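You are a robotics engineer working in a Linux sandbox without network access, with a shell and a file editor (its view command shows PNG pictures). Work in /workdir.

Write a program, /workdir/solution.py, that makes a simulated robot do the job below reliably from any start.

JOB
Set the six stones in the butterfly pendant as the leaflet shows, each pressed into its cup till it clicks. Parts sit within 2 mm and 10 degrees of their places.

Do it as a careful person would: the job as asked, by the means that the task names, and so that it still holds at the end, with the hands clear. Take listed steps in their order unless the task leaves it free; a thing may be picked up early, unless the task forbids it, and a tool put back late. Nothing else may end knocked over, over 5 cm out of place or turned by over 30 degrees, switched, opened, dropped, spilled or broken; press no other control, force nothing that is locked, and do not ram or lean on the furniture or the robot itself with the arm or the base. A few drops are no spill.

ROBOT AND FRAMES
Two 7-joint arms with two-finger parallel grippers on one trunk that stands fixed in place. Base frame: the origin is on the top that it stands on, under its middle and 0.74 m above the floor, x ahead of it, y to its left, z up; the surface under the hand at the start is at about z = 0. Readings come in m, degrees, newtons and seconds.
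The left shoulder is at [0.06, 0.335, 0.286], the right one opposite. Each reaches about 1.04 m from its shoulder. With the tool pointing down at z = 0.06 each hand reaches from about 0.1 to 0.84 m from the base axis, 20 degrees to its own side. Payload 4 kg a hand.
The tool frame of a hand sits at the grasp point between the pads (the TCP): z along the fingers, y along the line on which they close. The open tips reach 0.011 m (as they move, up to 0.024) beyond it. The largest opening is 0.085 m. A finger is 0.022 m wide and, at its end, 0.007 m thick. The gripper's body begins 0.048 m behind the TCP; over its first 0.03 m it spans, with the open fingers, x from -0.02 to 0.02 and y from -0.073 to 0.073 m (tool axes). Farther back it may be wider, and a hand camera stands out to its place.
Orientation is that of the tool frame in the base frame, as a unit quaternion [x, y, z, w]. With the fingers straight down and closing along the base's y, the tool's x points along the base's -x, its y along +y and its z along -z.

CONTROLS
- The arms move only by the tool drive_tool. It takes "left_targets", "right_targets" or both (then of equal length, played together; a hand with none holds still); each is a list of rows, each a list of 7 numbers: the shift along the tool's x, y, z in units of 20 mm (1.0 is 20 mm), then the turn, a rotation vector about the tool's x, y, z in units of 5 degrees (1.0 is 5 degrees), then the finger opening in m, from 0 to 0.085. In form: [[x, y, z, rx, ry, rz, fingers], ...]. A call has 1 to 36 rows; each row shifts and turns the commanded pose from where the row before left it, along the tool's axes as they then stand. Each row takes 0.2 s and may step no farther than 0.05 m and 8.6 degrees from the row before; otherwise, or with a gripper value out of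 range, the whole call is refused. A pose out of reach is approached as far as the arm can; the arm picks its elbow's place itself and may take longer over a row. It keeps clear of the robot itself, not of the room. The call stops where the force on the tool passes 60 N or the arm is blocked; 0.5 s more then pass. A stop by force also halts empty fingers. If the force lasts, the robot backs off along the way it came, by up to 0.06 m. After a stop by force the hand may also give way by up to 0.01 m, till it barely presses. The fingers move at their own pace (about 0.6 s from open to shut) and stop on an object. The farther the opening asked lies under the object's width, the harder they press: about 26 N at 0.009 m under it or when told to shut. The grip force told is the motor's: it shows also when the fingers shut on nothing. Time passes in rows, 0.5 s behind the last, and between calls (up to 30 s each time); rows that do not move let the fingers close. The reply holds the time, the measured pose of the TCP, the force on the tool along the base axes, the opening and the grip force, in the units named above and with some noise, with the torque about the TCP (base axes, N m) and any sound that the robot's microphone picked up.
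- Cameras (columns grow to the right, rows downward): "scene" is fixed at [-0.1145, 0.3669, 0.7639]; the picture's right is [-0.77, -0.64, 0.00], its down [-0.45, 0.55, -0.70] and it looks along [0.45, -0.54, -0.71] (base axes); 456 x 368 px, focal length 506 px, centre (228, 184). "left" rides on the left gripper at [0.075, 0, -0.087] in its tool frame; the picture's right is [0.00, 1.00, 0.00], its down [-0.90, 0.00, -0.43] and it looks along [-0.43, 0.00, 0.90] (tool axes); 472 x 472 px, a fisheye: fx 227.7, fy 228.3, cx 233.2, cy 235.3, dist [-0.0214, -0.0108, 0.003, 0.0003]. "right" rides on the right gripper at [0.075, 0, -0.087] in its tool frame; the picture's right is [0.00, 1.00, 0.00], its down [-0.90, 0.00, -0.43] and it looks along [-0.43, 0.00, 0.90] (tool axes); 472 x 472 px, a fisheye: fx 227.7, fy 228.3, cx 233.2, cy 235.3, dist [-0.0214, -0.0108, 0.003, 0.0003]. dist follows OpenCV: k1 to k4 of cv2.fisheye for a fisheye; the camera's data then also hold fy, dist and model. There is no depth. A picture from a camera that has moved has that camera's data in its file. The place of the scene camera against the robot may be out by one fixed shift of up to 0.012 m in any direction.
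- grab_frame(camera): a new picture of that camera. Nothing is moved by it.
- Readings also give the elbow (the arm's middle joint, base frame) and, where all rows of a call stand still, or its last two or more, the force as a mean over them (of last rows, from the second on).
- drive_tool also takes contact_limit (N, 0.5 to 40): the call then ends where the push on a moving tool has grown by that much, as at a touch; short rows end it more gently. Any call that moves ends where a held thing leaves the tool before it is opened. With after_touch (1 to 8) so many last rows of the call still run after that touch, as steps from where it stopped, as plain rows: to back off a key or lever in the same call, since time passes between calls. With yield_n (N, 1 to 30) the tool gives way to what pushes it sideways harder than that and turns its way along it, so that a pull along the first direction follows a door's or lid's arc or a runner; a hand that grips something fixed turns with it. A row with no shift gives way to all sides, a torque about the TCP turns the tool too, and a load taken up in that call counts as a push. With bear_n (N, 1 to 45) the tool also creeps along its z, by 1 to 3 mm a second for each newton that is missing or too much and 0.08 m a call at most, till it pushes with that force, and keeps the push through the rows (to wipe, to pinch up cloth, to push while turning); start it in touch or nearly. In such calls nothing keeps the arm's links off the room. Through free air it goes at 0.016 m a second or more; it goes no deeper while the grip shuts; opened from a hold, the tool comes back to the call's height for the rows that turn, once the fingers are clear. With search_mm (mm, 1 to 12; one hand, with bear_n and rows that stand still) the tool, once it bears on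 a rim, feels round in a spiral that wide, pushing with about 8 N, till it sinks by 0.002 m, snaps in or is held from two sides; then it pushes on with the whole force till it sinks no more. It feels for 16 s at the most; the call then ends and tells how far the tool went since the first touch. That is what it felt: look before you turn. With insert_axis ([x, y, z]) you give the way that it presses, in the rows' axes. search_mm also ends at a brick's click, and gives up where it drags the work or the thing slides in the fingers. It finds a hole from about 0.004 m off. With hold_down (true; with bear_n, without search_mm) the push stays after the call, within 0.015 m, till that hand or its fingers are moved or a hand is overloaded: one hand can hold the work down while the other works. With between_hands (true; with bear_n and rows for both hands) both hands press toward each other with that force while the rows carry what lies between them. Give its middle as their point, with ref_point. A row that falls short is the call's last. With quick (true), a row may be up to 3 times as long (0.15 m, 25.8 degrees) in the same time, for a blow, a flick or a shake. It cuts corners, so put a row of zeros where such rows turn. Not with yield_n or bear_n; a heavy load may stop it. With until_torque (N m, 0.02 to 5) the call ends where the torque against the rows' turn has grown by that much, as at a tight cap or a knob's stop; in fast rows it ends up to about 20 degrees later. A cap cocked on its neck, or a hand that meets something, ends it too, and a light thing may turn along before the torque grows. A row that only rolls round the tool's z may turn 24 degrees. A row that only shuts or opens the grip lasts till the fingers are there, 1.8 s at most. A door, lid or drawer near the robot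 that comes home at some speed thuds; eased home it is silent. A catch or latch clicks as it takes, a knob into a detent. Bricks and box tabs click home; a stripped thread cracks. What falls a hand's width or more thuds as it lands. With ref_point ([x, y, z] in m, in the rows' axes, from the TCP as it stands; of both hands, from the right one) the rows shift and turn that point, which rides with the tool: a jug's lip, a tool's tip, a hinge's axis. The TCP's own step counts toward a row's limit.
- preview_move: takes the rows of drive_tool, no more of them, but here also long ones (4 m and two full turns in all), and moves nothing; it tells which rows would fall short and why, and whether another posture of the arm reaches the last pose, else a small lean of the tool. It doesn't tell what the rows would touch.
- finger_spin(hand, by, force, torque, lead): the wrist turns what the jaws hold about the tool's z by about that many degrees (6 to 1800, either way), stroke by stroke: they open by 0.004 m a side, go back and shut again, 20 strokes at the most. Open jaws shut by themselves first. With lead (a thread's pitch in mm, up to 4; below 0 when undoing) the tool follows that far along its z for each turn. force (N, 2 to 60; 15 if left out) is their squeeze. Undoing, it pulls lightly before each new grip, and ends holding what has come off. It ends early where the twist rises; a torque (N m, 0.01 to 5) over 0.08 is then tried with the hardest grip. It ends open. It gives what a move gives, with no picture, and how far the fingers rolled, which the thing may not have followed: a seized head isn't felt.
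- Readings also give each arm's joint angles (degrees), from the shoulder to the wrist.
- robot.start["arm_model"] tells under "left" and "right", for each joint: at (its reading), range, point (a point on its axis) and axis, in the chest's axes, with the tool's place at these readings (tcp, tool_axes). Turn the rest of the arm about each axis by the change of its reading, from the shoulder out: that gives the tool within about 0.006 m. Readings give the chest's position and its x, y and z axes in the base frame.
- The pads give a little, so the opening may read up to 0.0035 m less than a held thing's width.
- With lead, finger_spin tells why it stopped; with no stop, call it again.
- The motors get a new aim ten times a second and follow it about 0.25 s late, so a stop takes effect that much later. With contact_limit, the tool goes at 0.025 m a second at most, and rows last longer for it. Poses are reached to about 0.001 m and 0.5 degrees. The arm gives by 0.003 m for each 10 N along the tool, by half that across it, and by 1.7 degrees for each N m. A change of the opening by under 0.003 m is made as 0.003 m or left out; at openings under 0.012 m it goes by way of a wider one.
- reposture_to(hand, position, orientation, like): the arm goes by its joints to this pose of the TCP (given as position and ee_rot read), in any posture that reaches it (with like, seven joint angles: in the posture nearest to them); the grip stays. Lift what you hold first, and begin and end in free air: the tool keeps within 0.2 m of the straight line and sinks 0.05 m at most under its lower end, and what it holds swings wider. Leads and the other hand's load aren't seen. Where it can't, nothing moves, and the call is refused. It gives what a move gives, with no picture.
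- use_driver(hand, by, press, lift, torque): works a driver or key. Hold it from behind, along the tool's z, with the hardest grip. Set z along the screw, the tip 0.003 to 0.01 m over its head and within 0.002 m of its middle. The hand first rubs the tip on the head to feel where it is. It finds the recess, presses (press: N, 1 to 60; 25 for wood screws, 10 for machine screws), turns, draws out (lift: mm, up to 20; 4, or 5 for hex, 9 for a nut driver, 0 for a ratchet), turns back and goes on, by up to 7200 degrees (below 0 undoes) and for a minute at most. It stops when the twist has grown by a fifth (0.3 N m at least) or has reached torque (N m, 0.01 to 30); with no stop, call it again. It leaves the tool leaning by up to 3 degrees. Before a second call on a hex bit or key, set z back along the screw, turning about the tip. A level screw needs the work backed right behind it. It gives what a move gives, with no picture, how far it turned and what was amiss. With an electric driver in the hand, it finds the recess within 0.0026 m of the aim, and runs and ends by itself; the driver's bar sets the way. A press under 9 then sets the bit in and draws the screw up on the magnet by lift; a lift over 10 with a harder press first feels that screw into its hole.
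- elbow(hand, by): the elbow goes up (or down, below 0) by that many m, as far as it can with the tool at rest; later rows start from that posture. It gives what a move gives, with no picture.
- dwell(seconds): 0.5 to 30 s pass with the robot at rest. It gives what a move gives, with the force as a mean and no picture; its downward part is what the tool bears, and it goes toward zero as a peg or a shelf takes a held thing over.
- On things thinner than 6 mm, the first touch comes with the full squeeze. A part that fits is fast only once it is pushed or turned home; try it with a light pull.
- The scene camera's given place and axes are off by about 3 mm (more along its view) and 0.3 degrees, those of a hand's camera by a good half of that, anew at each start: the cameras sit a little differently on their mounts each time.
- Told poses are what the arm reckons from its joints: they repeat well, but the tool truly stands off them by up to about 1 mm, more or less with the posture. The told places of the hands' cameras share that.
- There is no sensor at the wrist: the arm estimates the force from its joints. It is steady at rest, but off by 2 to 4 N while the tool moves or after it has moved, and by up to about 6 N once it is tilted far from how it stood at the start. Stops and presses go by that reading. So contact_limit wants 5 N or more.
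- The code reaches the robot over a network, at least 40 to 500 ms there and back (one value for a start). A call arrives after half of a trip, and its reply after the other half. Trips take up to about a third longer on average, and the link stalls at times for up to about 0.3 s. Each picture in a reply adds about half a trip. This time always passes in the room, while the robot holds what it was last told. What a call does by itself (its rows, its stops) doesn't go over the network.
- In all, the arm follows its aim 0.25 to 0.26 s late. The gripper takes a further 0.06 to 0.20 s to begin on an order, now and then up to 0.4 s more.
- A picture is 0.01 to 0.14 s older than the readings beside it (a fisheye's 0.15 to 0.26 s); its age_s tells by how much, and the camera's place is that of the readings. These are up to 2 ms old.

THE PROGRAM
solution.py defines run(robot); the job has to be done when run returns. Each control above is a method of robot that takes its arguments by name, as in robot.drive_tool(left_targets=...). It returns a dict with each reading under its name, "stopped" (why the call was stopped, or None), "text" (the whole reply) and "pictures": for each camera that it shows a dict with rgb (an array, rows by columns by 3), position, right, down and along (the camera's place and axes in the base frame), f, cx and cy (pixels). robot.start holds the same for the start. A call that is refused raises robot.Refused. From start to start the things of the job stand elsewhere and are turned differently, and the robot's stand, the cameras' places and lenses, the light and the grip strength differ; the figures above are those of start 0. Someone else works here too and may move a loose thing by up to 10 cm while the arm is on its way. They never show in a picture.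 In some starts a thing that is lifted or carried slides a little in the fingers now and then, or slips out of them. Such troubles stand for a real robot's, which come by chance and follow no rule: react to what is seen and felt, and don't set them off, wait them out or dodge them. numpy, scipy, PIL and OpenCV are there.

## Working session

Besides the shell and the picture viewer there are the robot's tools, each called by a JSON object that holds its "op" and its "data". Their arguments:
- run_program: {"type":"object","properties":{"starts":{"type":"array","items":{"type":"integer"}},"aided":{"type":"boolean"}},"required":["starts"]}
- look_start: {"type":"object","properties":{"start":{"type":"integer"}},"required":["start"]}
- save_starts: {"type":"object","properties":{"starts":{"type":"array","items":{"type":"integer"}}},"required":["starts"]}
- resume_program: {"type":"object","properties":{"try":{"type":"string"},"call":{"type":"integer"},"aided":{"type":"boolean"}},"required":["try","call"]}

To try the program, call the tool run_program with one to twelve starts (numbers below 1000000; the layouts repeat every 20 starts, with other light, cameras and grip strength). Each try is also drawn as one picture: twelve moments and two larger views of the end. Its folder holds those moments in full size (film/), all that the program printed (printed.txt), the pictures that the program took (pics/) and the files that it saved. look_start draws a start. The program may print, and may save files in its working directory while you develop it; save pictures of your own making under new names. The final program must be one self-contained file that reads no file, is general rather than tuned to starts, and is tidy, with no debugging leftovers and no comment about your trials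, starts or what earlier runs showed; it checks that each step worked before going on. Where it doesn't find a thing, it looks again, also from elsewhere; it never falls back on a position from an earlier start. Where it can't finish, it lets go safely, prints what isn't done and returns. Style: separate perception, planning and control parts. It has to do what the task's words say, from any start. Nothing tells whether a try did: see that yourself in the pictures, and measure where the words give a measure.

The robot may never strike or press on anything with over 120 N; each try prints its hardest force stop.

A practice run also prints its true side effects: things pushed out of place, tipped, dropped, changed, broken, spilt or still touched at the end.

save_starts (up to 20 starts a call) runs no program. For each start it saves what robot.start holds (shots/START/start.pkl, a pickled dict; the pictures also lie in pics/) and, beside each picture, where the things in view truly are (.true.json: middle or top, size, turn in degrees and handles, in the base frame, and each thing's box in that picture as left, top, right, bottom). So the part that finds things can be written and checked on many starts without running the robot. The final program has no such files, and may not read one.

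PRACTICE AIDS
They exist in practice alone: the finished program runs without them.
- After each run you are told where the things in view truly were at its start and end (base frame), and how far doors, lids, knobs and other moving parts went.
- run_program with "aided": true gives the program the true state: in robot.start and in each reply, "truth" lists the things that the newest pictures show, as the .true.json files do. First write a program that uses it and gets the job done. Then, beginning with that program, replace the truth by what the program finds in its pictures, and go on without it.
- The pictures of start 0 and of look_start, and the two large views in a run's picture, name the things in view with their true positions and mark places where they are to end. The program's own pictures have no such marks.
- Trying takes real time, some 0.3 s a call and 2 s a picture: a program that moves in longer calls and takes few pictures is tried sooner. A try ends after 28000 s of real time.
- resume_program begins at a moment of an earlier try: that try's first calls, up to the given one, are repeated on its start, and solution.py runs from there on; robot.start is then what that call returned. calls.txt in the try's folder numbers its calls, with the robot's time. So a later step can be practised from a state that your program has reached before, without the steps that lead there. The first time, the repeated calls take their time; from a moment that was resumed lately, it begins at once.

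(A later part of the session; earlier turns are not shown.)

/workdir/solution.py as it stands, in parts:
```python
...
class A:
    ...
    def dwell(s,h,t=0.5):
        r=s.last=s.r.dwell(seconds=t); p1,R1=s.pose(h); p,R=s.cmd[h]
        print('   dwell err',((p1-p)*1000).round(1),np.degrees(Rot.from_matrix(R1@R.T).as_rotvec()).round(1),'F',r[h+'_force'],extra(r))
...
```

View /workdir/v/a.png

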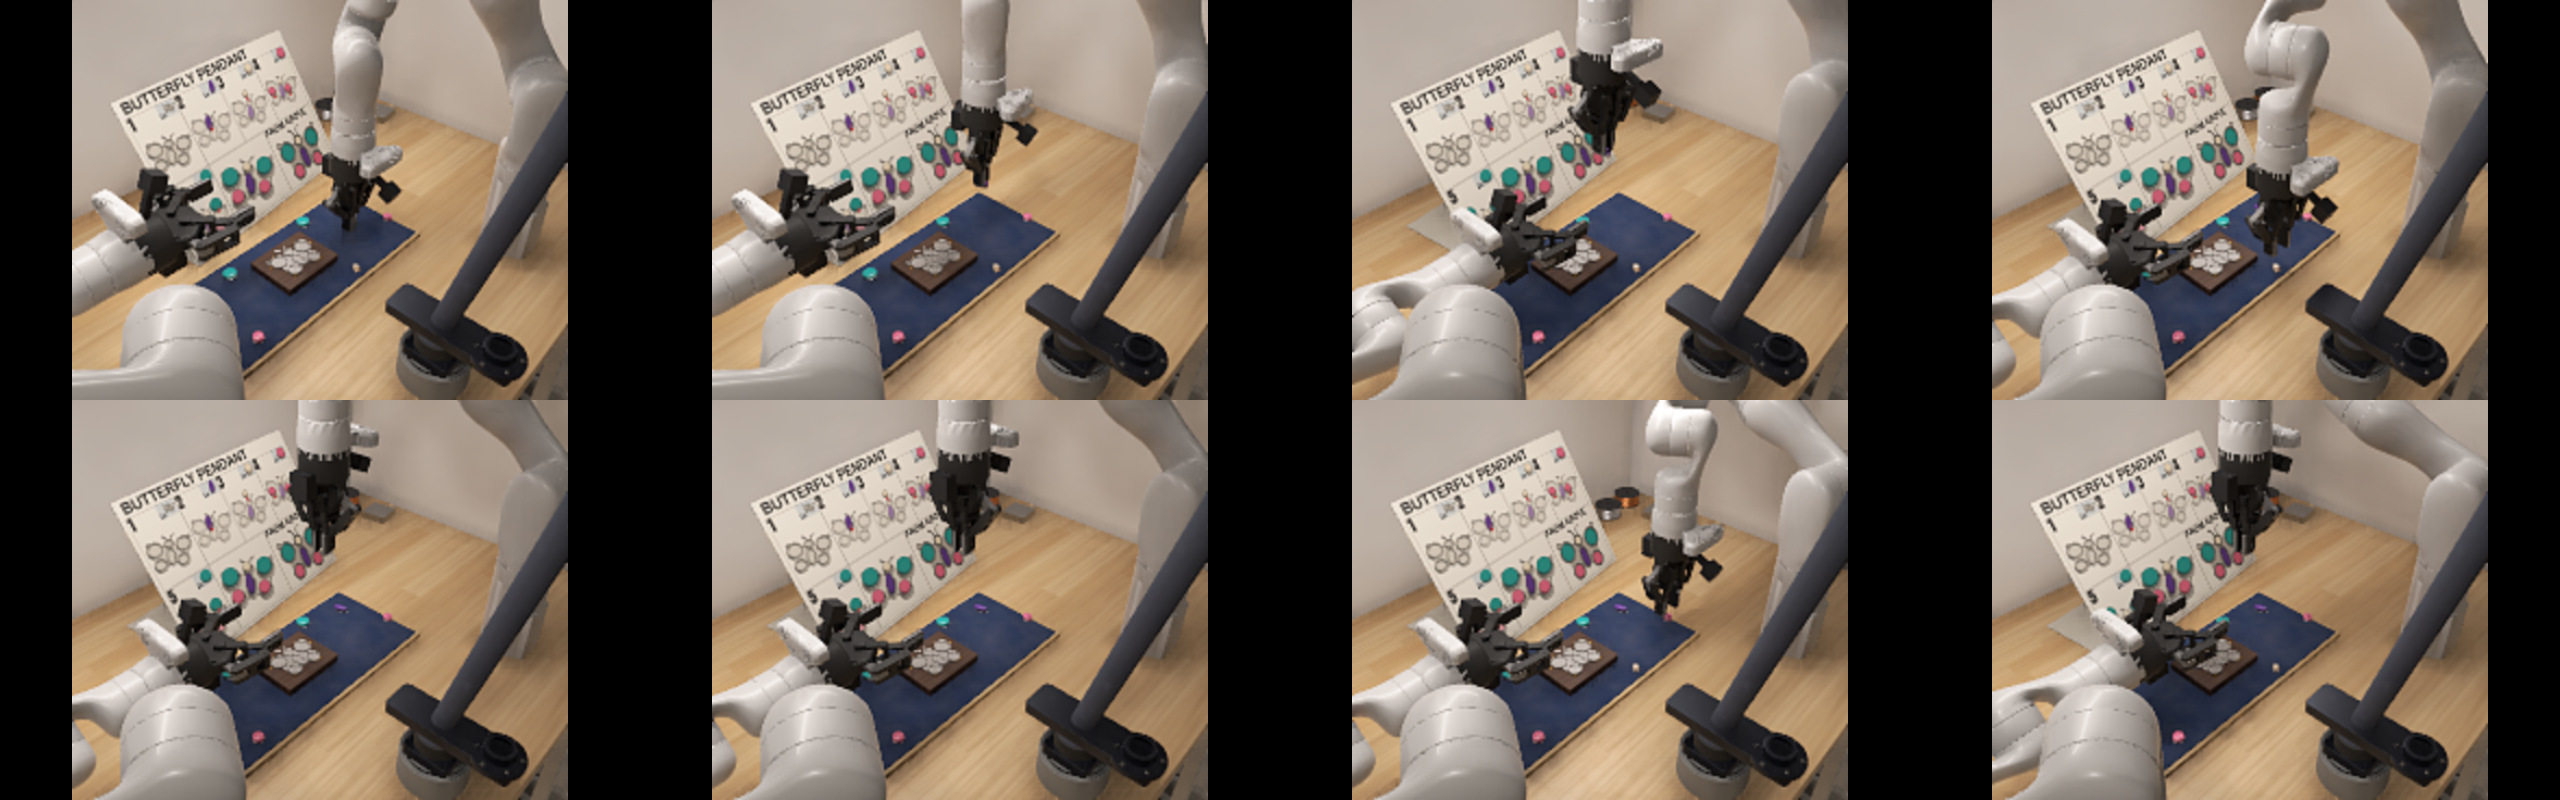

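View /workdir/v/b.png

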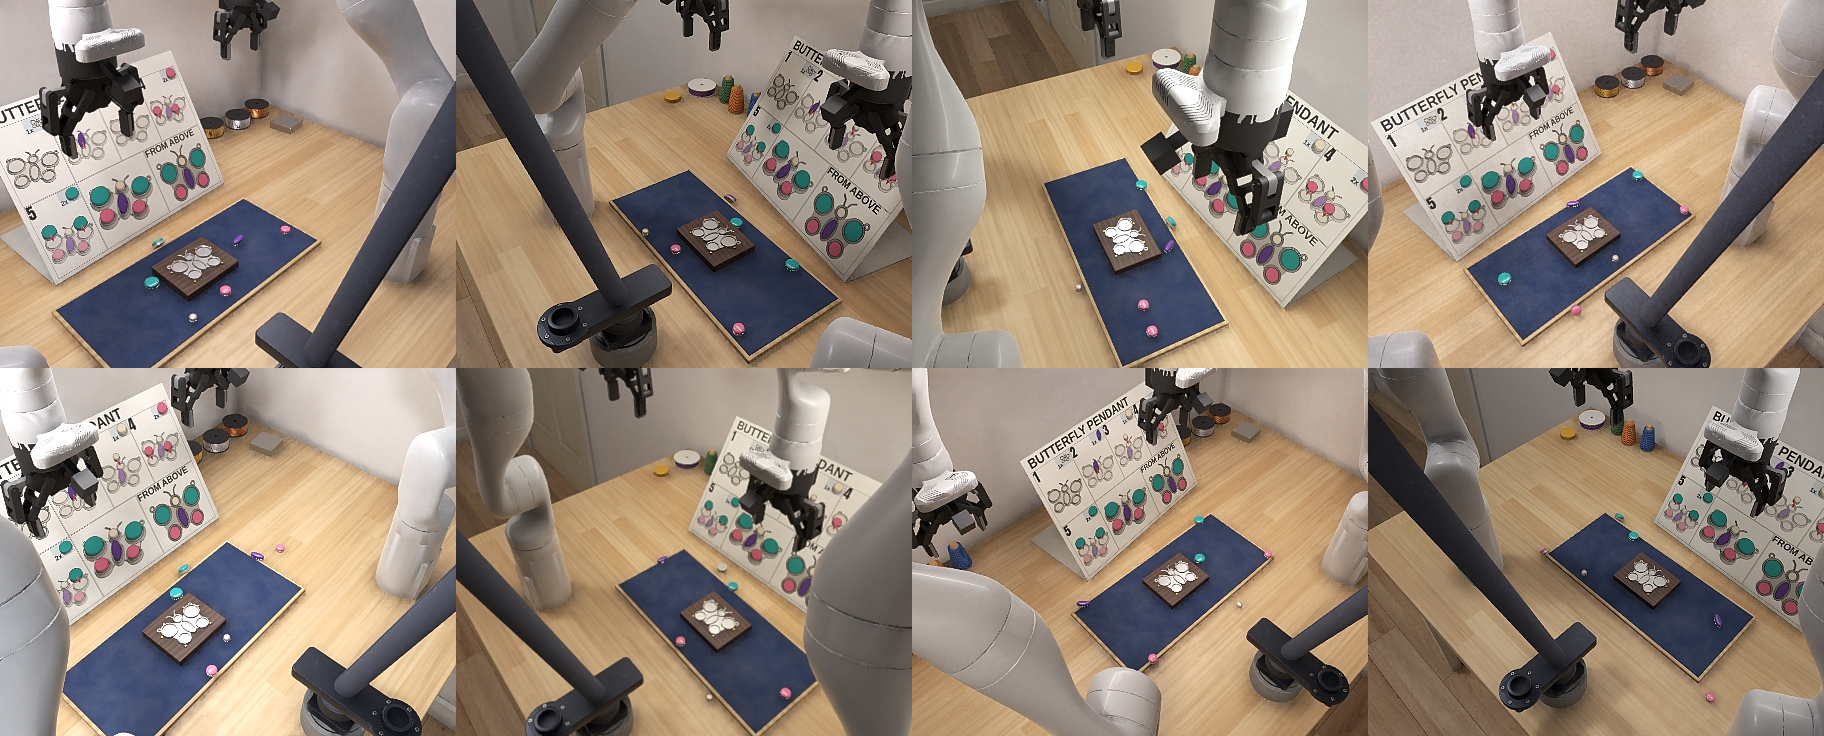

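```bash
mkdir -p /workdir/src; cd /workdir; cat > src/a_model.py <<'E'
"""Set the six stones in the butterfly pendant, in the leaflet's order, each pressed till it clicks.

Parts: models (what the things and the hand look like), perception (pictures to poses),
planning (poses to moves), control (moves on the robot) and the job that joins them.
Lengths are in metres and angles in degrees, in the base frame unless said otherwise.
"""
from dataclasses import dataclass, field, replace
from itertools import product

import cv2
import numpy as np
from scipy import ndimage, optimize
from scipy.spatial.transform import Rotation

# ======================================================================================
# Models
# ======================================================================================

UP = np.array([0.0, 0.0, 1.0])

BOARD_HALF, BOARD_TOP = np.array([0.100, 0.220]), 0.011
BLOCK_HALF, BLOCK_TOP = np.array([0.0465, 0.0578]), 0.027
BLOCK_AHEAD = 0.005                  # of the board's middle, towards the butterfly's head
RIM_TOP = 0.033                      # of the cups
CUP_FLOOR = 0.030
CLICK_TRAVEL = 0.001                 # a stone rests this much over the floor till it clicks
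LEAFLET_WIDTH, LEAFLET_DEPTH, LEAFLET_HEIGHT, LEAFLET_RUN = 0.42, 0.20, 0.265, 0.125

STONE_HEIGHT, FOOT_HEIGHT = 0.011, 0.0045
RADII = {"purple": (0.014, 0.006), "pearl": (0.006, 0.006), "pink": (0.009, 0.009), "teal": (0.012, 0.012)}
# The leaflet's steps in their order: the stone and its cup (towards the head, to the left).
CUPS = [("purple", (-0.0102, 0.0)), ("pearl", (0.0159, 0.0)),
        ("pink", (-0.0221, 0.0218)), ("pink", (-0.0221, -0.0218)),
        ("teal", (0.0092, 0.0271)), ("teal", (0.0092, -0.0271))]

SIDE = {"left": 1, "right": -1}
UPPER_ARM, FOREARM, WRIST_TO_TCP = 0.4208, 0.3144, 0.3095
CAMERA_MOUNT = np.array([0.075, 0.0, -0.087])
WIDE_OPEN = 0.085
PAD_HALF_WIDTH = 0.011


def unit(v):
    return v / np.maximum(np.linalg.norm(v, axis=-1, keepdims=True), 1e-12)


def wrapped(angle, period=360.0):
    return (angle + period / 2) % period - period / 2


def heading(v):
    return np.degrees(np.arctan2(v[..., 1], v[..., 0]))


def about_z(yaw):
    return Rotation.from_euler("z", yaw, degrees=True).as_matrix()


def tool_axes(yaw, pitch):
    """Axes (as columns) of a tool that points down and closes along a level line.

    At yaw 0 the camera is on the robot's side; a positive pitch lifts the camera."""
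    yaw, pitch = np.broadcast_arrays(np.radians(yaw), np.radians(pitch))
    cy, sy, cp, sp = np.cos(yaw), np.sin(yaw), np.cos(pitch), np.sin(pitch)
    return np.stack([np.stack([-cy * cp, -sy, -cy * sp], -1),
                     np.stack([-sy * cp, cy, -sy * sp], -1),
                     np.stack([sp, 0 * sp, -cp], -1)], -2)


def pose_axes(pose):
    """Tool poses are arrays [x, y, z, yaw, pitch], single or stacked."""
    return tool_axes(pose[..., 3], pose[..., 4])


def shifted(pose, shift):
    return pose + np.append(shift, [0.0, 0.0])


def tip_reach(opening):
    """How far the finger tips stand beyond the TCP; they swing back as they open."""
    link = 0.05715
    return 0.024 - link + np.sqrt(link ** 2 - (opening / 2 - 0.005) ** 2)


@dataclass
class Place:
    """A level frame on the bench."""
    origin: np.ndarray
    yaw: float

    def to_base(self, local):
        return np.asarray(local) @ about_z(self.yaw).T + self.origin

    def to_local(self, points):
        return (np.asarray(points) - self.origin) @ about_z(self.yaw)


@dataclass
class Stone:
    """Its axes (columns): the long axis, the short axis, and the way from foot to dome."""
    kind: str
    centre: np.ndarray
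    axes: np.ndarray = field(default_factory=lambda: np.eye(3))

    @property
    def tilt(self):
        return np.degrees(np.arccos(np.clip(self.axes[2, 2], -1, 1)))

    @property
    def radii(self):
        return np.array(RADII[self.kind])

    def distance(self, points):
        local = (points - self.centre) @ self.axes
        scaled = np.linalg.norm(local[..., :2] / self.radii, axis=-1)
        slope = np.linalg.norm(local[..., :2] / self.radii ** 2, axis=-1) + 1e-9
        return corner_distance(np.stack([(scaled - 1) * (scaled + 1e-6) / slope,
                                         np.abs(local[..., 2]) - STONE_HEIGHT / 2], -1))


def corner_distance(beyond):
    """Signed distance to a box, from how far a point lies beyond each pair of its faces."""
    return np.linalg.norm(np.maximum(beyond, 0), axis=-1) + np.minimum(beyond.max(-1), 0)


@dataclass
class Bench:
    """What is known of the things on the bench."""
    block: Place
    pendant: Place
    leaflet: Place                   # middle of its front foot, x pointing behind it
    loose: list = field(default_factory=list)
    seated: list = field(default_factory=list)

    @property
    def board(self):
        return Place(self.block.to_base([-BLOCK_AHEAD, 0, 0]), self.block.yaw)

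    def stone_in_cup(self, step):
        kind, cup = CUPS[step]
        return Stone(kind, self.pendant.to_base([*cup, CUP_FLOOR + STONE_HEIGHT / 2]), about_z(self.pendant.yaw))

    def slabs(self):
        return ((self.board, BOARD_HALF, BOARD_TOP), (self.block, BLOCK_HALF, BLOCK_TOP),
                (self.block, BLOCK_HALF - 0.011, RIM_TOP))

    def floor(self, points):
        """Height of the level surface under these points."""
        height = np.zeros(np.shape(points)[:-1])
        for place, half, top in self.slabs():
            height = np.where((np.abs(place.to_local(points)[..., :2]) < half).all(-1), top, height)
        return height

    def ground_distance(self, points):
        distance = points[..., 2]
        for place, half, top in self.slabs():
            local = place.to_local(points)
            beyond = np.concatenate([np.abs(local[..., :2]) - half, local[..., 2:] - top], -1)
            distance = np.minimum(distance, corner_distance(beyond))
        return distance

    def upright_distance(self, points):
        """Distance to the leaflet and to the robot's own trunk and arm posts."""
        x, y, z = np.moveaxis(self.leaflet.to_local(points), -1, 0)
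        face = (z * LEAFLET_RUN - x * LEAFLET_HEIGHT) / np.hypot(LEAFLET_RUN, LEAFLET_HEIGHT)
        profile = np.maximum(np.maximum(face, x - LEAFLET_DEPTH), z - LEAFLET_HEIGHT)
        distance = corner_distance(np.stack([profile, np.abs(y) - LEAFLET_WIDTH / 2], -1))
        for px, py, radius, top in ((0, 0, 0.025, 1.0), (0, 0, 0.055, 0.13), (0.05, 0, 0.035, 0.13),
                                    (0.06, 0.33, 0.055, 0.35), (0.06, -0.33, 0.055, 0.35)):
            beyond = np.stack([np.hypot(points[..., 0] - px, points[..., 1] - py) - radius, points[..., 2] - top], -1)
            distance = np.minimum(distance, corner_distance(beyond))
        return distance

    def distance(self, points, but=None):
        """Distance to everything but one stone; tall things count as a little nearer."""
        distance = np.minimum(self.ground_distance(points), self.upright_distance(points) - 0.004)
        for stone in self.loose + self.seated:
            if stone is not but:
                near = np.linalg.norm(points - stone.centre, axis=-1) < 0.08
                distance[near] = np.minimum(distance[near], stone.distance(points[near]))
        return distance


def hand_spheres(opening):
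    """The hand as spheres in the tool frame: their centres and radii."""
    tip, inner = tip_reach(opening), opening / 2
    rows = []
    for side in (-1, 1):
        for x in np.linspace(-PAD_HALF_WIDTH, PAD_HALF_WIDTH, 7):
            rows += [(x, side * y, tip, 0) for y in (inner, inner + 0.007)]
            rows.append((x, side * (inner + 0.014), tip - 0.007, 0))
        for x, back in product((-PAD_HALF_WIDTH, PAD_HALF_WIDTH), (0.004, 0.008, 0.014, 0.022, 0.032)):
            rows += [(x, side * y, tip - back, 0) for y in (inner, inner + 0.007)]
        rows += [(0, side * (inner + 0.012), tip - 0.042, 0.019), (0, side * 0.035, -0.042, 0.021),
                 (0, side * 0.055, -0.055, 0.021), (0, side * 0.025, -0.068, 0.022),
                 (0, side * 0.045, -0.075, 0.022), (0.062, side * 0.03, -0.155, 0.03)]
    rows += [(0, 0, -0.105, 0.034), (0, 0, -0.13, 0.04), (0.08, 0, -0.099, 0.028), (0.05, 0, -0.1, 0.02)]
    rows += [(0, 0, z, 0.05) for z in (-0.17, -0.22, -0.27, -0.31)]
    rows = np.array(rows)
    return rows[:, :3], rows[:, 3]
E
cat > src/c_plan0.py <<'E'


# ======================================================================================
# Planning
# ======================================================================================

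def shoulder(hand):
    return np.array([0.06, 0.335 * SIDE[hand], 0.286])


def raised_elbow(hand, wrist):
    """Where the elbow is when it stands as high as it can."""
    span = wrist - shoulder(hand)
    length = np.clip(np.linalg.norm(span, axis=-1, keepdims=True), 0.15, UPPER_ARM + FOREARM - 1e-4)
    along = unit(span)
    foot = (UPPER_ARM ** 2 - FOREARM ** 2 + length ** 2) / (2 * length)
    out = np.sqrt(np.maximum(UPPER_ARM ** 2 - foot ** 2, 0))
    return shoulder(hand) + along * foot + unit(UP - along * along[..., 2:]) * out


def wrist_of(pose):
    return pose[..., :3] - WRIST_TO_TCP * pose_axes(pose)[..., 2]


def roll_from_stop(hand, pose):
    """The wrist's roll, 0 to 360: its two stops meet where the camera faces the shoulder."""
    return SIDE[hand] * (pose[..., 3] - heading(wrist_of(pose) - shoulder(hand))) % 360


def strain(hand, pose):
    """0 for an easy posture, more near the arm's limits, infinite out of reach."""
    wrist = wrist_of(pose)
    span = np.linalg.norm(wrist - shoulder(hand), axis=-1)
    elbow = raised_elbow(hand, wrist)
    bend = np.degrees(np.arccos(np.clip((unit(wrist - elbow) * pose_axes(pose)[..., 2]).sum(-1), -1, 1)))
    mast = np.min([np.linalg.norm((elbow + (wrist - elbow) * share)[..., :2], axis=-1)
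                   for share in (0, 0.25, 0.5, 0.75, 1)], axis=0)
    stop = np.abs(wrapped(roll_from_stop(hand, pose)))
    cost = (np.clip((0.29 - span) / 0.03, 0, None) + np.clip((bend - 95) / 12, 0, None)
            + np.clip((25 - stop) / 15, 0, None) + np.clip((0.13 - mast) / 0.03, 0, None))
    return np.where((span > 0.256) & (span < 0.70) & (bend < 109) & (mast > 0.09), cost, np.inf)


def clearance(bench, pose, opening, but=None):
    """Least gap between the hand and the things; its bulky parts count as 3 mm larger."""
    centres, radii = hand_spheres(opening)
    points = pose[..., None, :3] + centres @ np.swapaxes(pose_axes(pose), -1, -2)
    return (bench.distance(points, but) - np.where(radii > 0, radii + 0.003, 0)).min(-1)


def plan_views(bench, hand, point, yaw_now, count):
    """Poses that show a point from close by, each from another side."""
    yaw, pitch, ahead, aside, height = np.array(list(product(
        np.arange(0, 360, 15), (-25, 0, 20), (0.0, 0.03, 0.06), (-0.06, 0, 0.06), (0.09, 0.125, 0.16)))).T
    forward = np.stack([np.cos(np.radians(yaw)), np.sin(np.radians(yaw)), 0 * yaw], -1)
    eye = point - forward * ahead[:, None] - np.cross(UP, forward) * aside[:, None] + UP * height[:, None]
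    axes = tool_axes(yaw, pitch)
    poses = np.column_stack([eye - axes @ CAMERA_MOUNT, yaw, pitch])
    sight = np.einsum("nij,ni->nj", axes, unit(point - eye))
    forward_angle = np.degrees(np.arctan2(-sight[:, 0], sight[:, 2]))
    in_view = (sight @ [-0.43, 0, 0.9] > 0.66) & (forward_angle < np.where(aside == 0, 42, 22))
    cost = strain(hand, poses) + np.linalg.norm(point - eye, axis=1) / 0.05
    keep = in_view & np.isfinite(cost)
    poses, eye, cost = poses[keep], eye[keep], cost[keep]
    keep = clearance(bench, poses, WIDE_OPEN) > 0.012
    poses, sights, cost = poses[keep], unit(eye[keep] - point), cost[keep]
    chosen, apart = [], np.full(len(poses), 50.0)
    while len(chosen) < count and len(poses):
        best = np.argmin(cost + np.abs(wrapped(poses[:, 3] - yaw_now)) / 150 - apart / 12)
        chosen.append(poses[best])
        apart = np.minimum(apart, np.degrees(np.arccos(np.clip(sights @ sights[best], -1, 1))))
        yaw_now = poses[best, 3]
    return chosen


def between(start, goal):
    """Evenly spaced poses from start (left out) to goal, each within one row of the last."""
    change = goal - start
    count = max(np.linalg.norm(change[:3]) / 0.03, np.hypot(change[3], change[4]) / 8, 1)
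    return np.linspace(start, goal, int(np.ceil(count)) + 1)[1:]


def unwound(hand, pose):
    """The same pose with the yaw that lies between the wrist's two stops."""
    pose = pose.copy()
    pose[3] = heading(wrist_of(pose) - shoulder(hand)) + SIDE[hand] * roll_from_stop(hand, pose)
    return pose


def plan_route(bench, hand, start, goal, opening):
    """Corner poses of a way that clears the things and stays in reach, or None."""
    goal = unwound(hand, goal)
    hub = shoulder(hand) + [0.24, -0.26 * SIDE[hand], 0]
    for detour, lift in product((False, True), (0.0, 0.02, 0.04, 0.07, 0.11, 0.16)):
        level = min(start[2], goal[2]) + lift
        corners = [start, shifted(start, UP * max(level - start[2], 0))]
        if detour:
            height = max(level, min(max(start[2], goal[2]), 0.2))
            corners += [np.array([*hub[:2], height, yaw, 0]) for yaw in (start[3], goal[3])]
        corners += [shifted(goal, UP * max(level - goal[2], 0)), goal]
        inner = np.concatenate([between(a, b) for a, b in zip(corners[1:-2], corners[2:-1])])
        least = min(0.012, *(clearance(bench, pose, opening) - 0.001 for pose in (corners[1], corners[-2])))
        span = np.linalg.norm(wrist_of(inner) - shoulder(hand), axis=-1)
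        if least > 0.007 and clearance(bench, inner, opening).min() >= least and span.min() > 0.25:
            return [b for a, b in zip(corners, corners[1:]) if np.abs(b - a).max() > 1e-6] or [goal]
    return None
E
cat > src/d_ctrl.py <<'E'


# ======================================================================================
# Control
# ======================================================================================

class Setback(Exception):
    """A step did not go as planned; the job looks again and goes on."""


class Hand:
    """One arm with its gripper and camera. It keeps track of the pose that it was told to take."""

    def __init__(self, robot, name):
        self.robot, self.name = robot, name
        self.reading = robot.start
        self.opening = min(self.read("width"), WIDE_OPEN)
        self.clicks = 0
        self.mount_error = np.zeros(6)
        self.aim = np.array([0, 0, 0, 0, 0.0])
        self.aim[3] = (heading(self.position - shoulder(name))
                       + SIDE[name] * (180 - self.read("joint angles")[6]))
        self.resume_from_here()

    def read(self, what):
        return self.reading[f"{self.name}_{what}"]

    @property
    def position(self):
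        return np.array(self.read("position"))

    @property
    def axes(self):
        return Rotation.from_quat(self.read("ee_rot")).as_matrix()

    def resume_from_here(self):
        axes = self.axes
        yaw = self.aim[3] + wrapped(heading(axes[:, 1]) - 90 - self.aim[3])
        self.aim = np.array([*self.position, yaw, np.degrees(np.arctan2(axes[2, 0], -axes[2, 2]))])
        self.aim_axes = axes

    def rows(self, poses):
        position, axes, rows = self.aim[:3], self.aim_axes, []
        for pose in poses:
            turn = Rotation.from_matrix(axes.T @ pose_axes(pose)).as_rotvec(degrees=True)
            rows.append([float(v) for v in (*(axes.T @ (pose[:3] - position) / 0.02), *(turn / 5), self.opening)])
            position, axes = pose[:3], pose_axes(pose)
        return rows

    def note(self, reply):
        self.reading = reply
        heard = [line for line in reply["text"].splitlines() if line.startswith("heard")]
        self.clicks += any("snap" in line or "click" in line for line in heard)
        trace(self, reply)

    def play(self, poses, **options):
        """Drive through these poses; returns why the move was stopped, or None."""
        for first in range(0, len(poses), 36):
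            part = poses[first:first + 36]
            self.note(self.robot.drive_tool(**{f"{self.name}_targets": self.rows(part)}, **options))
            self.aim, self.aim_axes = part[-1].copy(), pose_axes(part[-1])
            if self.reading["stopped"]:
                self.resume_from_here()
                return self.reading["stopped"]
        return None

    def path(self, corners):
        return np.concatenate([between(a, b) for a, b in zip([self.aim, *corners], corners)])

    def can_reach(self, corners):
        poses = self.path(corners)
        picked = poses[np.unique(np.linspace(0, len(poses) - 1, 30).round().astype(int))]
        return "short" not in self.robot.preview_move(**{f"{self.name}_targets": self.rows(picked)})["text"]

    def move(self, *corners):
        """Go through free air and check the arrival."""
        stopped = self.play(self.path(corners))
        if stopped:
            raise Setback(f"the {self.name} hand {stopped}")
        miss = np.linalg.norm(self.position - self.aim[:3])
        twist = Rotation.from_matrix(self.axes.T @ self.aim_axes).magnitude()
        if miss > 0.0015 or twist > np.radians(0.7):
            self.resume_from_here()
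        if miss > 0.006 or twist > np.radians(3):
            raise Setback(f"the {self.name} hand fell short of its goal")

    def raise_elbow(self):
        sag = raised_elbow(self.name, wrist_of(self.aim))[2] - self.read("elbow")[2]
        if sag > 0.04:
            self.note(self.robot.elbow(hand=self.name, by=float(min(sag, 0.3))))

    def travel(self, bench, goal):
        """Go to a pose clear of all things, elbow high."""
        corners = plan_route(bench, self.name, self.aim, goal, self.opening)
        if corners is None:
            raise Setback(f"no free way for the {self.name} hand")
        poses = self.path(corners)
        stages = np.array_split(poses, 1 + int(np.ptp(np.append(poses[:, 4], self.aim[4])) // 30))
        for stage in stages:
            self.move(*stage)
            self.raise_elbow()

    def set_opening(self, opening):
        self.opening = float(np.clip(opening, 0, WIDE_OPEN))
        self.play(self.aim[None])

    def rest(self):
        self.note(self.robot.dwell(seconds=0.5))
E
cat > src/dev.py <<'E'


import pickle
VERBOSE = True
def trace(hand, reply):
    ex=[l for l in reply['text'].split('\n') if not l.startswith(('t:','left_','right_','chest')) and 'joints allow' not in l]
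    if VERBOSE: print(f"  t{reply['t']:.0f} {hand.name[0]} p{np.round(hand.position*1000,1).tolist()} w{hand.read('width')*1000:.1f} g{hand.read('finger_force'):.0f} F{hand.read('force')} j{np.round(hand.read('joint angles')).astype(int).tolist()} ez{hand.read('elbow')[2]:.2f}",*ex)
E
cat > ex.py <<'E'
def bench_from_truth(T):
    b=[t for t in T if 'board' in t['name']][0]; l=[t for t in T if 'leaflet' in t['name']][0]
    blk=Place(np.array([b['centre'][0]+0.005,b['centre'][1],0]),0.)
    ly=l['yaw']+90
    B=Bench(blk,blk,Place(np.array([*l['centre'][:2],0])-about_z(ly)@[0.0965,0,0],ly))
    for t in T:
        if 'stone' in t['name']:
            B.loose.append(Stone({'cream':'pearl'}.get(t['name'].split()[0],t['name'].split()[0]),np.array(t['centre']),about_z(t['yaw']+90)))
    return B
N=[0]
def snap(robot,h,name):
    h.rest(); r=robot.grab_frame(camera=h.name); N[0]+=1
    r['last']={k:v for k,v in h.reading.items() if k!='pictures'}
    pickle.dump(r,open(f'snap_{N[0]:03d}_{name}_{h.name}.pkl','wb')); return r
def run(robot):
    H={n:Hand(robot,n) for n in SIDE}
    B=bench_from_truth(robot.start['truth'])
    c=B.block.origin
    def park(n):
        H[n].travel(B,np.array([0.36,c[1]+0.40*SIDE[n],0.24,60.*SIDE[n],0]))
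    park('left')
    done=[]
    for n in('right','left'):
        h=H[n]
        for dy in(-.13,.13):
            try:
                h.travel(B,np.array([c[0]+0.03,c[1]+dy,0.22,0,0])); r=snap(robot,h,'survey')
            except Setback as e: print('SETBACK',e)
        if n=='right': B=bench_from_truth(r['truth']+[t for t in robot.start['truth'] if not any(np.allclose(t['centre'],u['centre'],atol=.003) for u in r['truth'])])
        for yaw in(30,-45,-120):
            yaw*=-SIDE[n]
            h.travel(B,np.array([*(c+about_z(yaw)@[0.045,0,0.085]),yaw,0])); snap(robot,h,'cal')
        for i,s in enumerate(B.loose):
            if (s.centre[1]>0)!=(n=='right'): continue
            V=plan_views(B,n,s.centre,h.aim[3],3); print(s.kind,s.centre,[v.round(3).tolist() for v in V])
            for v in V:
                try: h.travel(B,v); snap(robot,h,f'{s.kind}{i}')
                except Setback as e: print('SETBACK',e)
        park(n)
E
cat src/a_model.py src/c_plan0.py src/d_ctrl.py src/dev.py ex.py > solution.py
```

```text
(no output)
```

{"op": "run_program", "data": {"starts": [6], "aided": true}}

```text
start 6: the program ran to its end; ended at 151 s after 87 calls; force stops 0; side effects: none; picture: runs/007_start6/film.png
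truly, at the start (base frame, m): purple oval stone middle [0.412, 0.099, 0.017], turned -150.0 degrees; cream pearl stone middle [0.203, -0.213, 0.006], turned -90.0 degrees; teal wing stone middle [0.416, -0.116, 0.017], turned -123.0 degrees; teal wing stone middle [0.403, 0.181, 0.006], turned 59.0 degrees; pink wing stone middle [0.256, -0.127, 0.017], turned -54.0 degrees; pink wing stone middle [0.279, -0.236, 0.017], turned -66.0 degrees; pendant leaflet middle [0.581, -0.138, 0.133], turned -87.0 degrees; butterfly pendant middle [0.336, -0.065, 0.03], turned -90.0 degrees; blue project board middle [0.33, -0.065, 0.016], turned -90.0 degrees; brass wire reel middle [0.695, -0.445, 0.015], turned 90.0 degrees; blue thread cone middle [0.707, 0.255, 0.038], turned 90.0 degrees; orange thread cone middle [0.69, 0.313, 0.038], turned 90.0 degrees; silver wire reel middle [0.68, -0.53, 0.015], turned 90.0 degrees; teal project board middle [0.58, 0.14, 0.692], turned -90.0 degrees; green thread cone middle [0.705, 0.37, 0.038], turned 90.0 degrees; steel bench block middle [0.58, -0.61, 0.01], turned 98.0 degrees
truly, at the end (base frame, m): purple oval stone middle [0.412, 0.099, 0.017], turned -150.0 degrees; cream pearl stone middle [0.203, -0.213, 0.006], turned -90.0 degrees; teal wing stone middle [0.416, -0.116, 0.017], turned -123.0 degrees; teal wing stone middle [0.403, 0.181, 0.006], turned 59.0 degrees; pink wing stone middle [0.26, -0.069, 0.017], turned -55.0 degrees; pink wing stone middle [0.279, -0.236, 0.017], turned -66.0 degrees; beeswax cake middle [0.585, 0.46, 0.007], turned 90.0 degrees; steel bench block middle [0.58, -0.61, 0.01], turned 98.0 degrees; orange thread cone middle [0.69, 0.313, 0.038], turned 90.0 degrees; silver wire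 reel middle [0.68, -0.53, 0.015], turned 90.0 degrees; green thread cone middle [0.705, 0.37, 0.038], turned 90.0 degrees; brass wire reel middle [0.695, -0.445, 0.015], turned 90.0 degrees; ribbon reel middle [0.68, 0.455, 0.011], turned 90.0 degrees; blue thread cone middle [0.707, 0.255, 0.038], turned 90.0 degrees; pendant leaflet middle [0.581, -0.138, 0.133], turned -87.0 degrees; copper wire reel middle [0.69, -0.615, 0.015], turned 90.0 degrees
F[0.7, 0.6, -0.4] j[68, 48, 1, 90, -30, 56, -48] ez0.57
  t99 l p[214.6, -286.5, 50.2] w85.3 g0 F[-0.1, 1.7, 1.0] j[70, 54, 11, 77, -44, 50, -80] ez0.53
  t101 l p[214.4, -286.5, 49.9] w85.3 g0 F[-0.1, 1.7, 1.1] j[70, 54, 11, 77, -44, 50, -80] ez0.53
teal [ 0.416 -0.116  0.017] [[0.363, -0.169, 0.06, 225.0, -25.0], [0.328, -0.155, 0.06, 165.0, -25.0], [0.377, -0.028, 0.06, 75.0, -25.0]]
  t104 l p[362.9, -168.5, 59.8] w85.3 g0 F[0.6, -1.1, 0.0] j[52, 52, 12, 80, -42, 57, -63] ez0.54
  t105 l p[362.6, -168.7, 59.7] w85.3 g0 F[0.7, -1.0, 0.0] j[52, 52, 12, 80, -42, 57, -63] ez0.54
  t108 l p[327.9, -155.1, 59.2] w85.3 g0 F[0.2, -1.1, -0.1] j[55, 62, 5, 55, -19, 84, -31] ez0.48
  t109 l p[327.8, -155.0, 59.3] w85.3 g0 F[0.5, -1.5, 1.1] j[55, 62, 5, 55, -19, 84, -31] ez0.48
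  t113 l p[376.3, -28.9, 59.9] w85.3 g0 F[-1.2, 0.2, 0.5] j[59, 51, -1, 81, 20, 68, 34] ez0.55
  t114 l p[376.3, -29.0, 59.8] w85.3 g0 F[-1.2, -0.6, 0.5] j[59, 51, -1, 80, 20, 68, 34] ez0.55
pink [ 0.256 -0.127  0.017] [[0.275, -0.055, 0.06, 75.0, -25.0], [0.313, -0.05, 0.06, 15.0, -25.0], [0.316, -0.202, 0.06, 270.0, -25.0]]
  t117 l p[274.6, -55.6, 60.0] w85.3 g0 F[0.0, 1.6, 0.9] j[69, 49, -3, 85, 18, 68, 24] ez0.56
  t118 l p[275.1, -55.2, 59.8] w85.3 g0 F[0.1, 1.6, 0.9] j[68, 49, -3, 85, 18, 68, 24] ez0.56
  t121 l p[312.1, -50.4, 60.2] w85.3 g0 F[-0.9, 0.6, 3.1] j[68, 40, -7, 108, 48, 42, 52] ez0.61
  t122 l p[312.5, -50.3, 60.1] w85.3 g0 F[0.5, 1.5, 2.6] j[68, 40, -7, 108, 48, 42, 52] ez0.61
  t130 l p[315.3, -201.4, 60.2] w85.3 g0 F[-0.4, -0.2, 0.1] j[68, 44, 17, 101, -62, 28, -94] ez0.59
  t132 l p[315.3, -201.5, 60.2] w85.3 g0 F[-0.4, -0.2, 0.1] j[68, 44, 17, 101, -62, 28, -94] ez0.59
pink [ 0.279 -0.236  0.017] [[0.26, -0.308, 0.06, 255.0, -25.0], [0.222, -0.313, 0.06, 195.0, -25.0], [0.202, -0.179, 0.06, 105.0, -25.0]]
  t134 l p[259.4, -307.9, 60.0] w85.3 g0 F[0.6, 0.7, 2.3] j[76, 52, 20, 81, -52, 40, -104] ez0.54
  t135 l p[258.6, -308.3, 60.2] w85.3 g0 F[0.6, -0.3, 0.4] j[76, 52, 19, 81, -52, 40, -103] ez0.54
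  t138 l p[222.5, -313.5, 60.7] w85.3 g0 F[0.6, 0.3, 0.1] j[68, 66, 10, 47, -35, 76, -67] ez0.46
  t140 l p[222.5, -313.6, 60.7] w85.3 g0 F[0.6, 0.4, 0.1] j[68, 66, 10, 47, -35, 76, -67] ez0.46
  t144 l p[201.6, -179.5, 60.8] w85.3 g0 F[1.0, 0.1, 1.0] j[77, 63, 6, 52, -5, 90, 3] ez0.47
  t145 l p[201.6, -179.6, 60.6] w85.3 g0 F[1.0, 0.1, 1.1] j[77, 63, 6, 52, -5, 90, 3] ez0.48
  t150 l p[361.4, 334.2, 241.3] w85.3 g0 F[0.6, 0.8, 0.9] j[17, 4, 19, 116, -1, 60, 123] ez0.71
```

```bash
cd /workdir; R=$(ls -d runs/*_start6 | tail -1); cut -c1-200 $R/printed.txt | uniq -w 28 | awk 'NR%2==1 || !/^  t/' | head -70
```

```text
  t2 l p[360.0, 335.1, 240.5] w85.3 g0 F[1.1, 0.7, 1.3] j[-18, 4, -18, 116, 2, 60, 119] ez0.71
  t6 r p[365.1, -195.1, 220.3] w85.3 g0 F[0.6, 0.6, -0.1] j[-30, 24, -71, 112, 26, 62, 128] ez0.67
  t11 r p[365.1, 64.9, 220.2] w85.3 g0 F[-0.4, 0.7, 0.5] j[40, 32, -21, 82, 12, 68, 118] ez0.65
  t15 r p[373.9, -42.7, 84.8] w85.3 g0 F[-1.0, -0.1, 0.9] j[26, 36, -24, 108, 22, 41, 148] ez0.63
  t20 r p[367.2, -96.6, 85.2] w85.3 g0 F[-0.3, 0.0, -0.7] j[34, 30, -5, 116, 4, 35, 94] ez0.65
  t24 r p[312.1, -103.4, 85.2] w85.3 g0 F[0.4, 0.2, -1.4] j[54, 26, 17, 125, -14, 31, 32] ez0.66
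purple [0.412 0.099 0.017] [[0.375, 0.034, 0.06, 240.0, -25.0], [0.397, 0.004, 0.06, 300.0, -25.0], [0.337, 0.039, 0.06, 180.0, -25.0]]
  t30 r p[374.6, 34.3, 59.6] w85.3 g0 F[1.9, 1.2, 0.4] j[61, 57, 19, 69, -10, 80, 18] ez0.51
  t34 r p[397.0, 4.3, 59.9] w85.3 g0 F[0.8, 0.7, 0.4] j[67, 48, 14, 90, 15, 56, 54] ez0.57
  t40 r p[337.7, 39.4, 59.9] w85.3 g0 F[2.1, 1.6, -1.0] j[56, 52, 26, 84, -36, 74, -18] ez0.54
teal [0.403 0.181 0.006] [[0.328, 0.181, 0.049, 180.0, -25.0], [0.314, 0.216, 0.049, 120.0, -25.0], [0.438, 0.27, 0.049, 30.0, -25.0]]
  t42 r p[328.5, 181.3, 48.6] w85.3 g0 F[0.6, 1.5, -1.7] j[62, 64, 25, 56, -40, 84, -35] ez0.47
  t47 r p[313.6, 215.2, 48.1] w85.3 g0 F[-0.8, 1.5, -3.0] j[70, 52, 30, 88, -64, 53, -69] ez0.54
  t51 r p[349.1, 230.9, 47.9] w85.3 g0 F[0.8, 2.6, -1.8] j[58, 80, 23, 16, -37, 106, -37] ez0.36 right hand out of reach, approached as far as the arm can: row 10 (row 10: the arm would meet the other
SETBACK the right hand fell short of its goal
  t59 r p[356.4, -465.4, 238.1] w85.3 g0 F[1.1, -0.3, -1.6] j[39, 40, 104, 114, -39, 81, -163] ez0.60
  t65 l p[365.5, -195.5, 219.8] w85.3 g0 F[0.6, 0.7, 0.9] j[46, 50, -36, 54, 27, 84, 106] ez0.56
  t70 l p[364.7, 65.3, 220.5] w85.3 g0 F[1.0, -0.1, 1.8] j[9, 24, -44, 101, 18, 62, 121] ez0.67
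  t74 l p[374.0, -87.4, 85.8] w85.3 g0 F[-0.7, 1.0, 0.6] j[30, 50, -41, 87, 36, 57, 129] ez0.56
  t80 l p[366.6, -34.2, 85.3] w85.3 g0 F[0.1, 1.0, 1.6] j[36, 40, -22, 98, 19, 46, 69] ez0.61
  t85 l p[312.3, -26.0, 85.5] w85.3 g0 F[-0.4, 1.6, 1.2] j[53, 34, -2, 106, 2, 40, 4] ez0.64
pearl [ 0.203 -0.213  0.006] [[0.166, -0.148, 0.049, 120.0, -25.0], [0.128, -0.153, 0.049, 180.0, -25.0], [0.214, -0.287, 0.049, 225.0, -25.0]]
  t91 l p[166.2, -148.3, 49.6] w85.3 g0 F[-0.6, 1.5, -0.1] j[72, 58, -3, 67, -4, 80, -13] ez0.51
  t96 l p[128.1, -153.1, 49.6] w85.3 g0 F[0.7, 0.6, -0.4] j[68, 48, 1, 90, -30, 56, -48] ez0.57
  t101 l p[214.4, -286.5, 49.9] w85.3 g0 F[-0.1, 1.7, 1.1] j[70, 54, 11, 77, -44, 50, -80] ez0.53
teal [ 0.416 -0.116  0.017] [[0.363, -0.169, 0.06, 225.0, -25.0], [0.328, -0.155, 0.06, 165.0, -25.0], [0.377, -0.028, 0.06, 75.0, -25.0]]
  t104 l p[362.9, -168.5, 59.8] w85.3 g0 F[0.6, -1.1, 0.0] j[52, 52, 12, 80, -42, 57, -63] ez0.54
  t108 l p[327.9, -155.1, 59.2] w85.3 g0 F[0.2, -1.1, -0.1] j[55, 62, 5, 55, -19, 84, -31] ez0.48
  t113 l p[376.3, -28.9, 59.9] w85.3 g0 F[-1.2, 0.2, 0.5] j[59, 51, -1, 81, 20, 68, 34] ez0.55
pink [ 0.256 -0.127  0.017] [[0.275, -0.055, 0.06, 75.0, -25.0], [0.313, -0.05, 0.06, 15.0, -25.0], [0.316, -0.202, 0.06, 270.0, -25.0]]
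  t118 l p[275.1, -55.2, 59.8] w85.3 g0 F[0.1, 1.6, 0.9] j[68, 49, -3, 85, 18, 68, 24] ez0.56
  t122 l p[312.5, -50.3, 60.1] w85.3 g0 F[0.5, 1.5, 2.6] j[68, 40, -7, 108, 48, 42, 52] ez0.61
  t132 l p[315.3, -201.5, 60.2] w85.3 g0 F[-0.4, -0.2, 0.1] j[68, 44, 17, 101, -62, 28, -94] ez0.59
pink [ 0.279 -0.236  0.017] [[0.26, -0.308, 0.06, 255.0, -25.0], [0.222, -0.313, 0.06, 195.0, -25.0], [0.202, -0.179, 0.06, 105.0, -25.0]]
  t134 l p[259.4, -307.9, 60.0] w85.3 g0 F[0.6, 0.7, 2.3] j[76, 52, 20, 81, -52, 40, -104] ez0.54
  t138 l p[222.5, -313.5, 60.7] w85.3 g0 F[0.6, 0.3, 0.1] j[68, 66, 10, 47, -35, 76, -67] ez0.46
  t144 l p[201.6, -179.5, 60.8] w85.3 g0 F[1.0, 0.1, 1.0] j[77, 63, 6, 52, -5, 90, 3] ez0.47
  t150 l p[361.4, 334.2, 241.3] w85.3 g0 F[0.6, 0.8, 0.9] j[17, 4, 19, 116, -1, 60, 123] ez0.71
```

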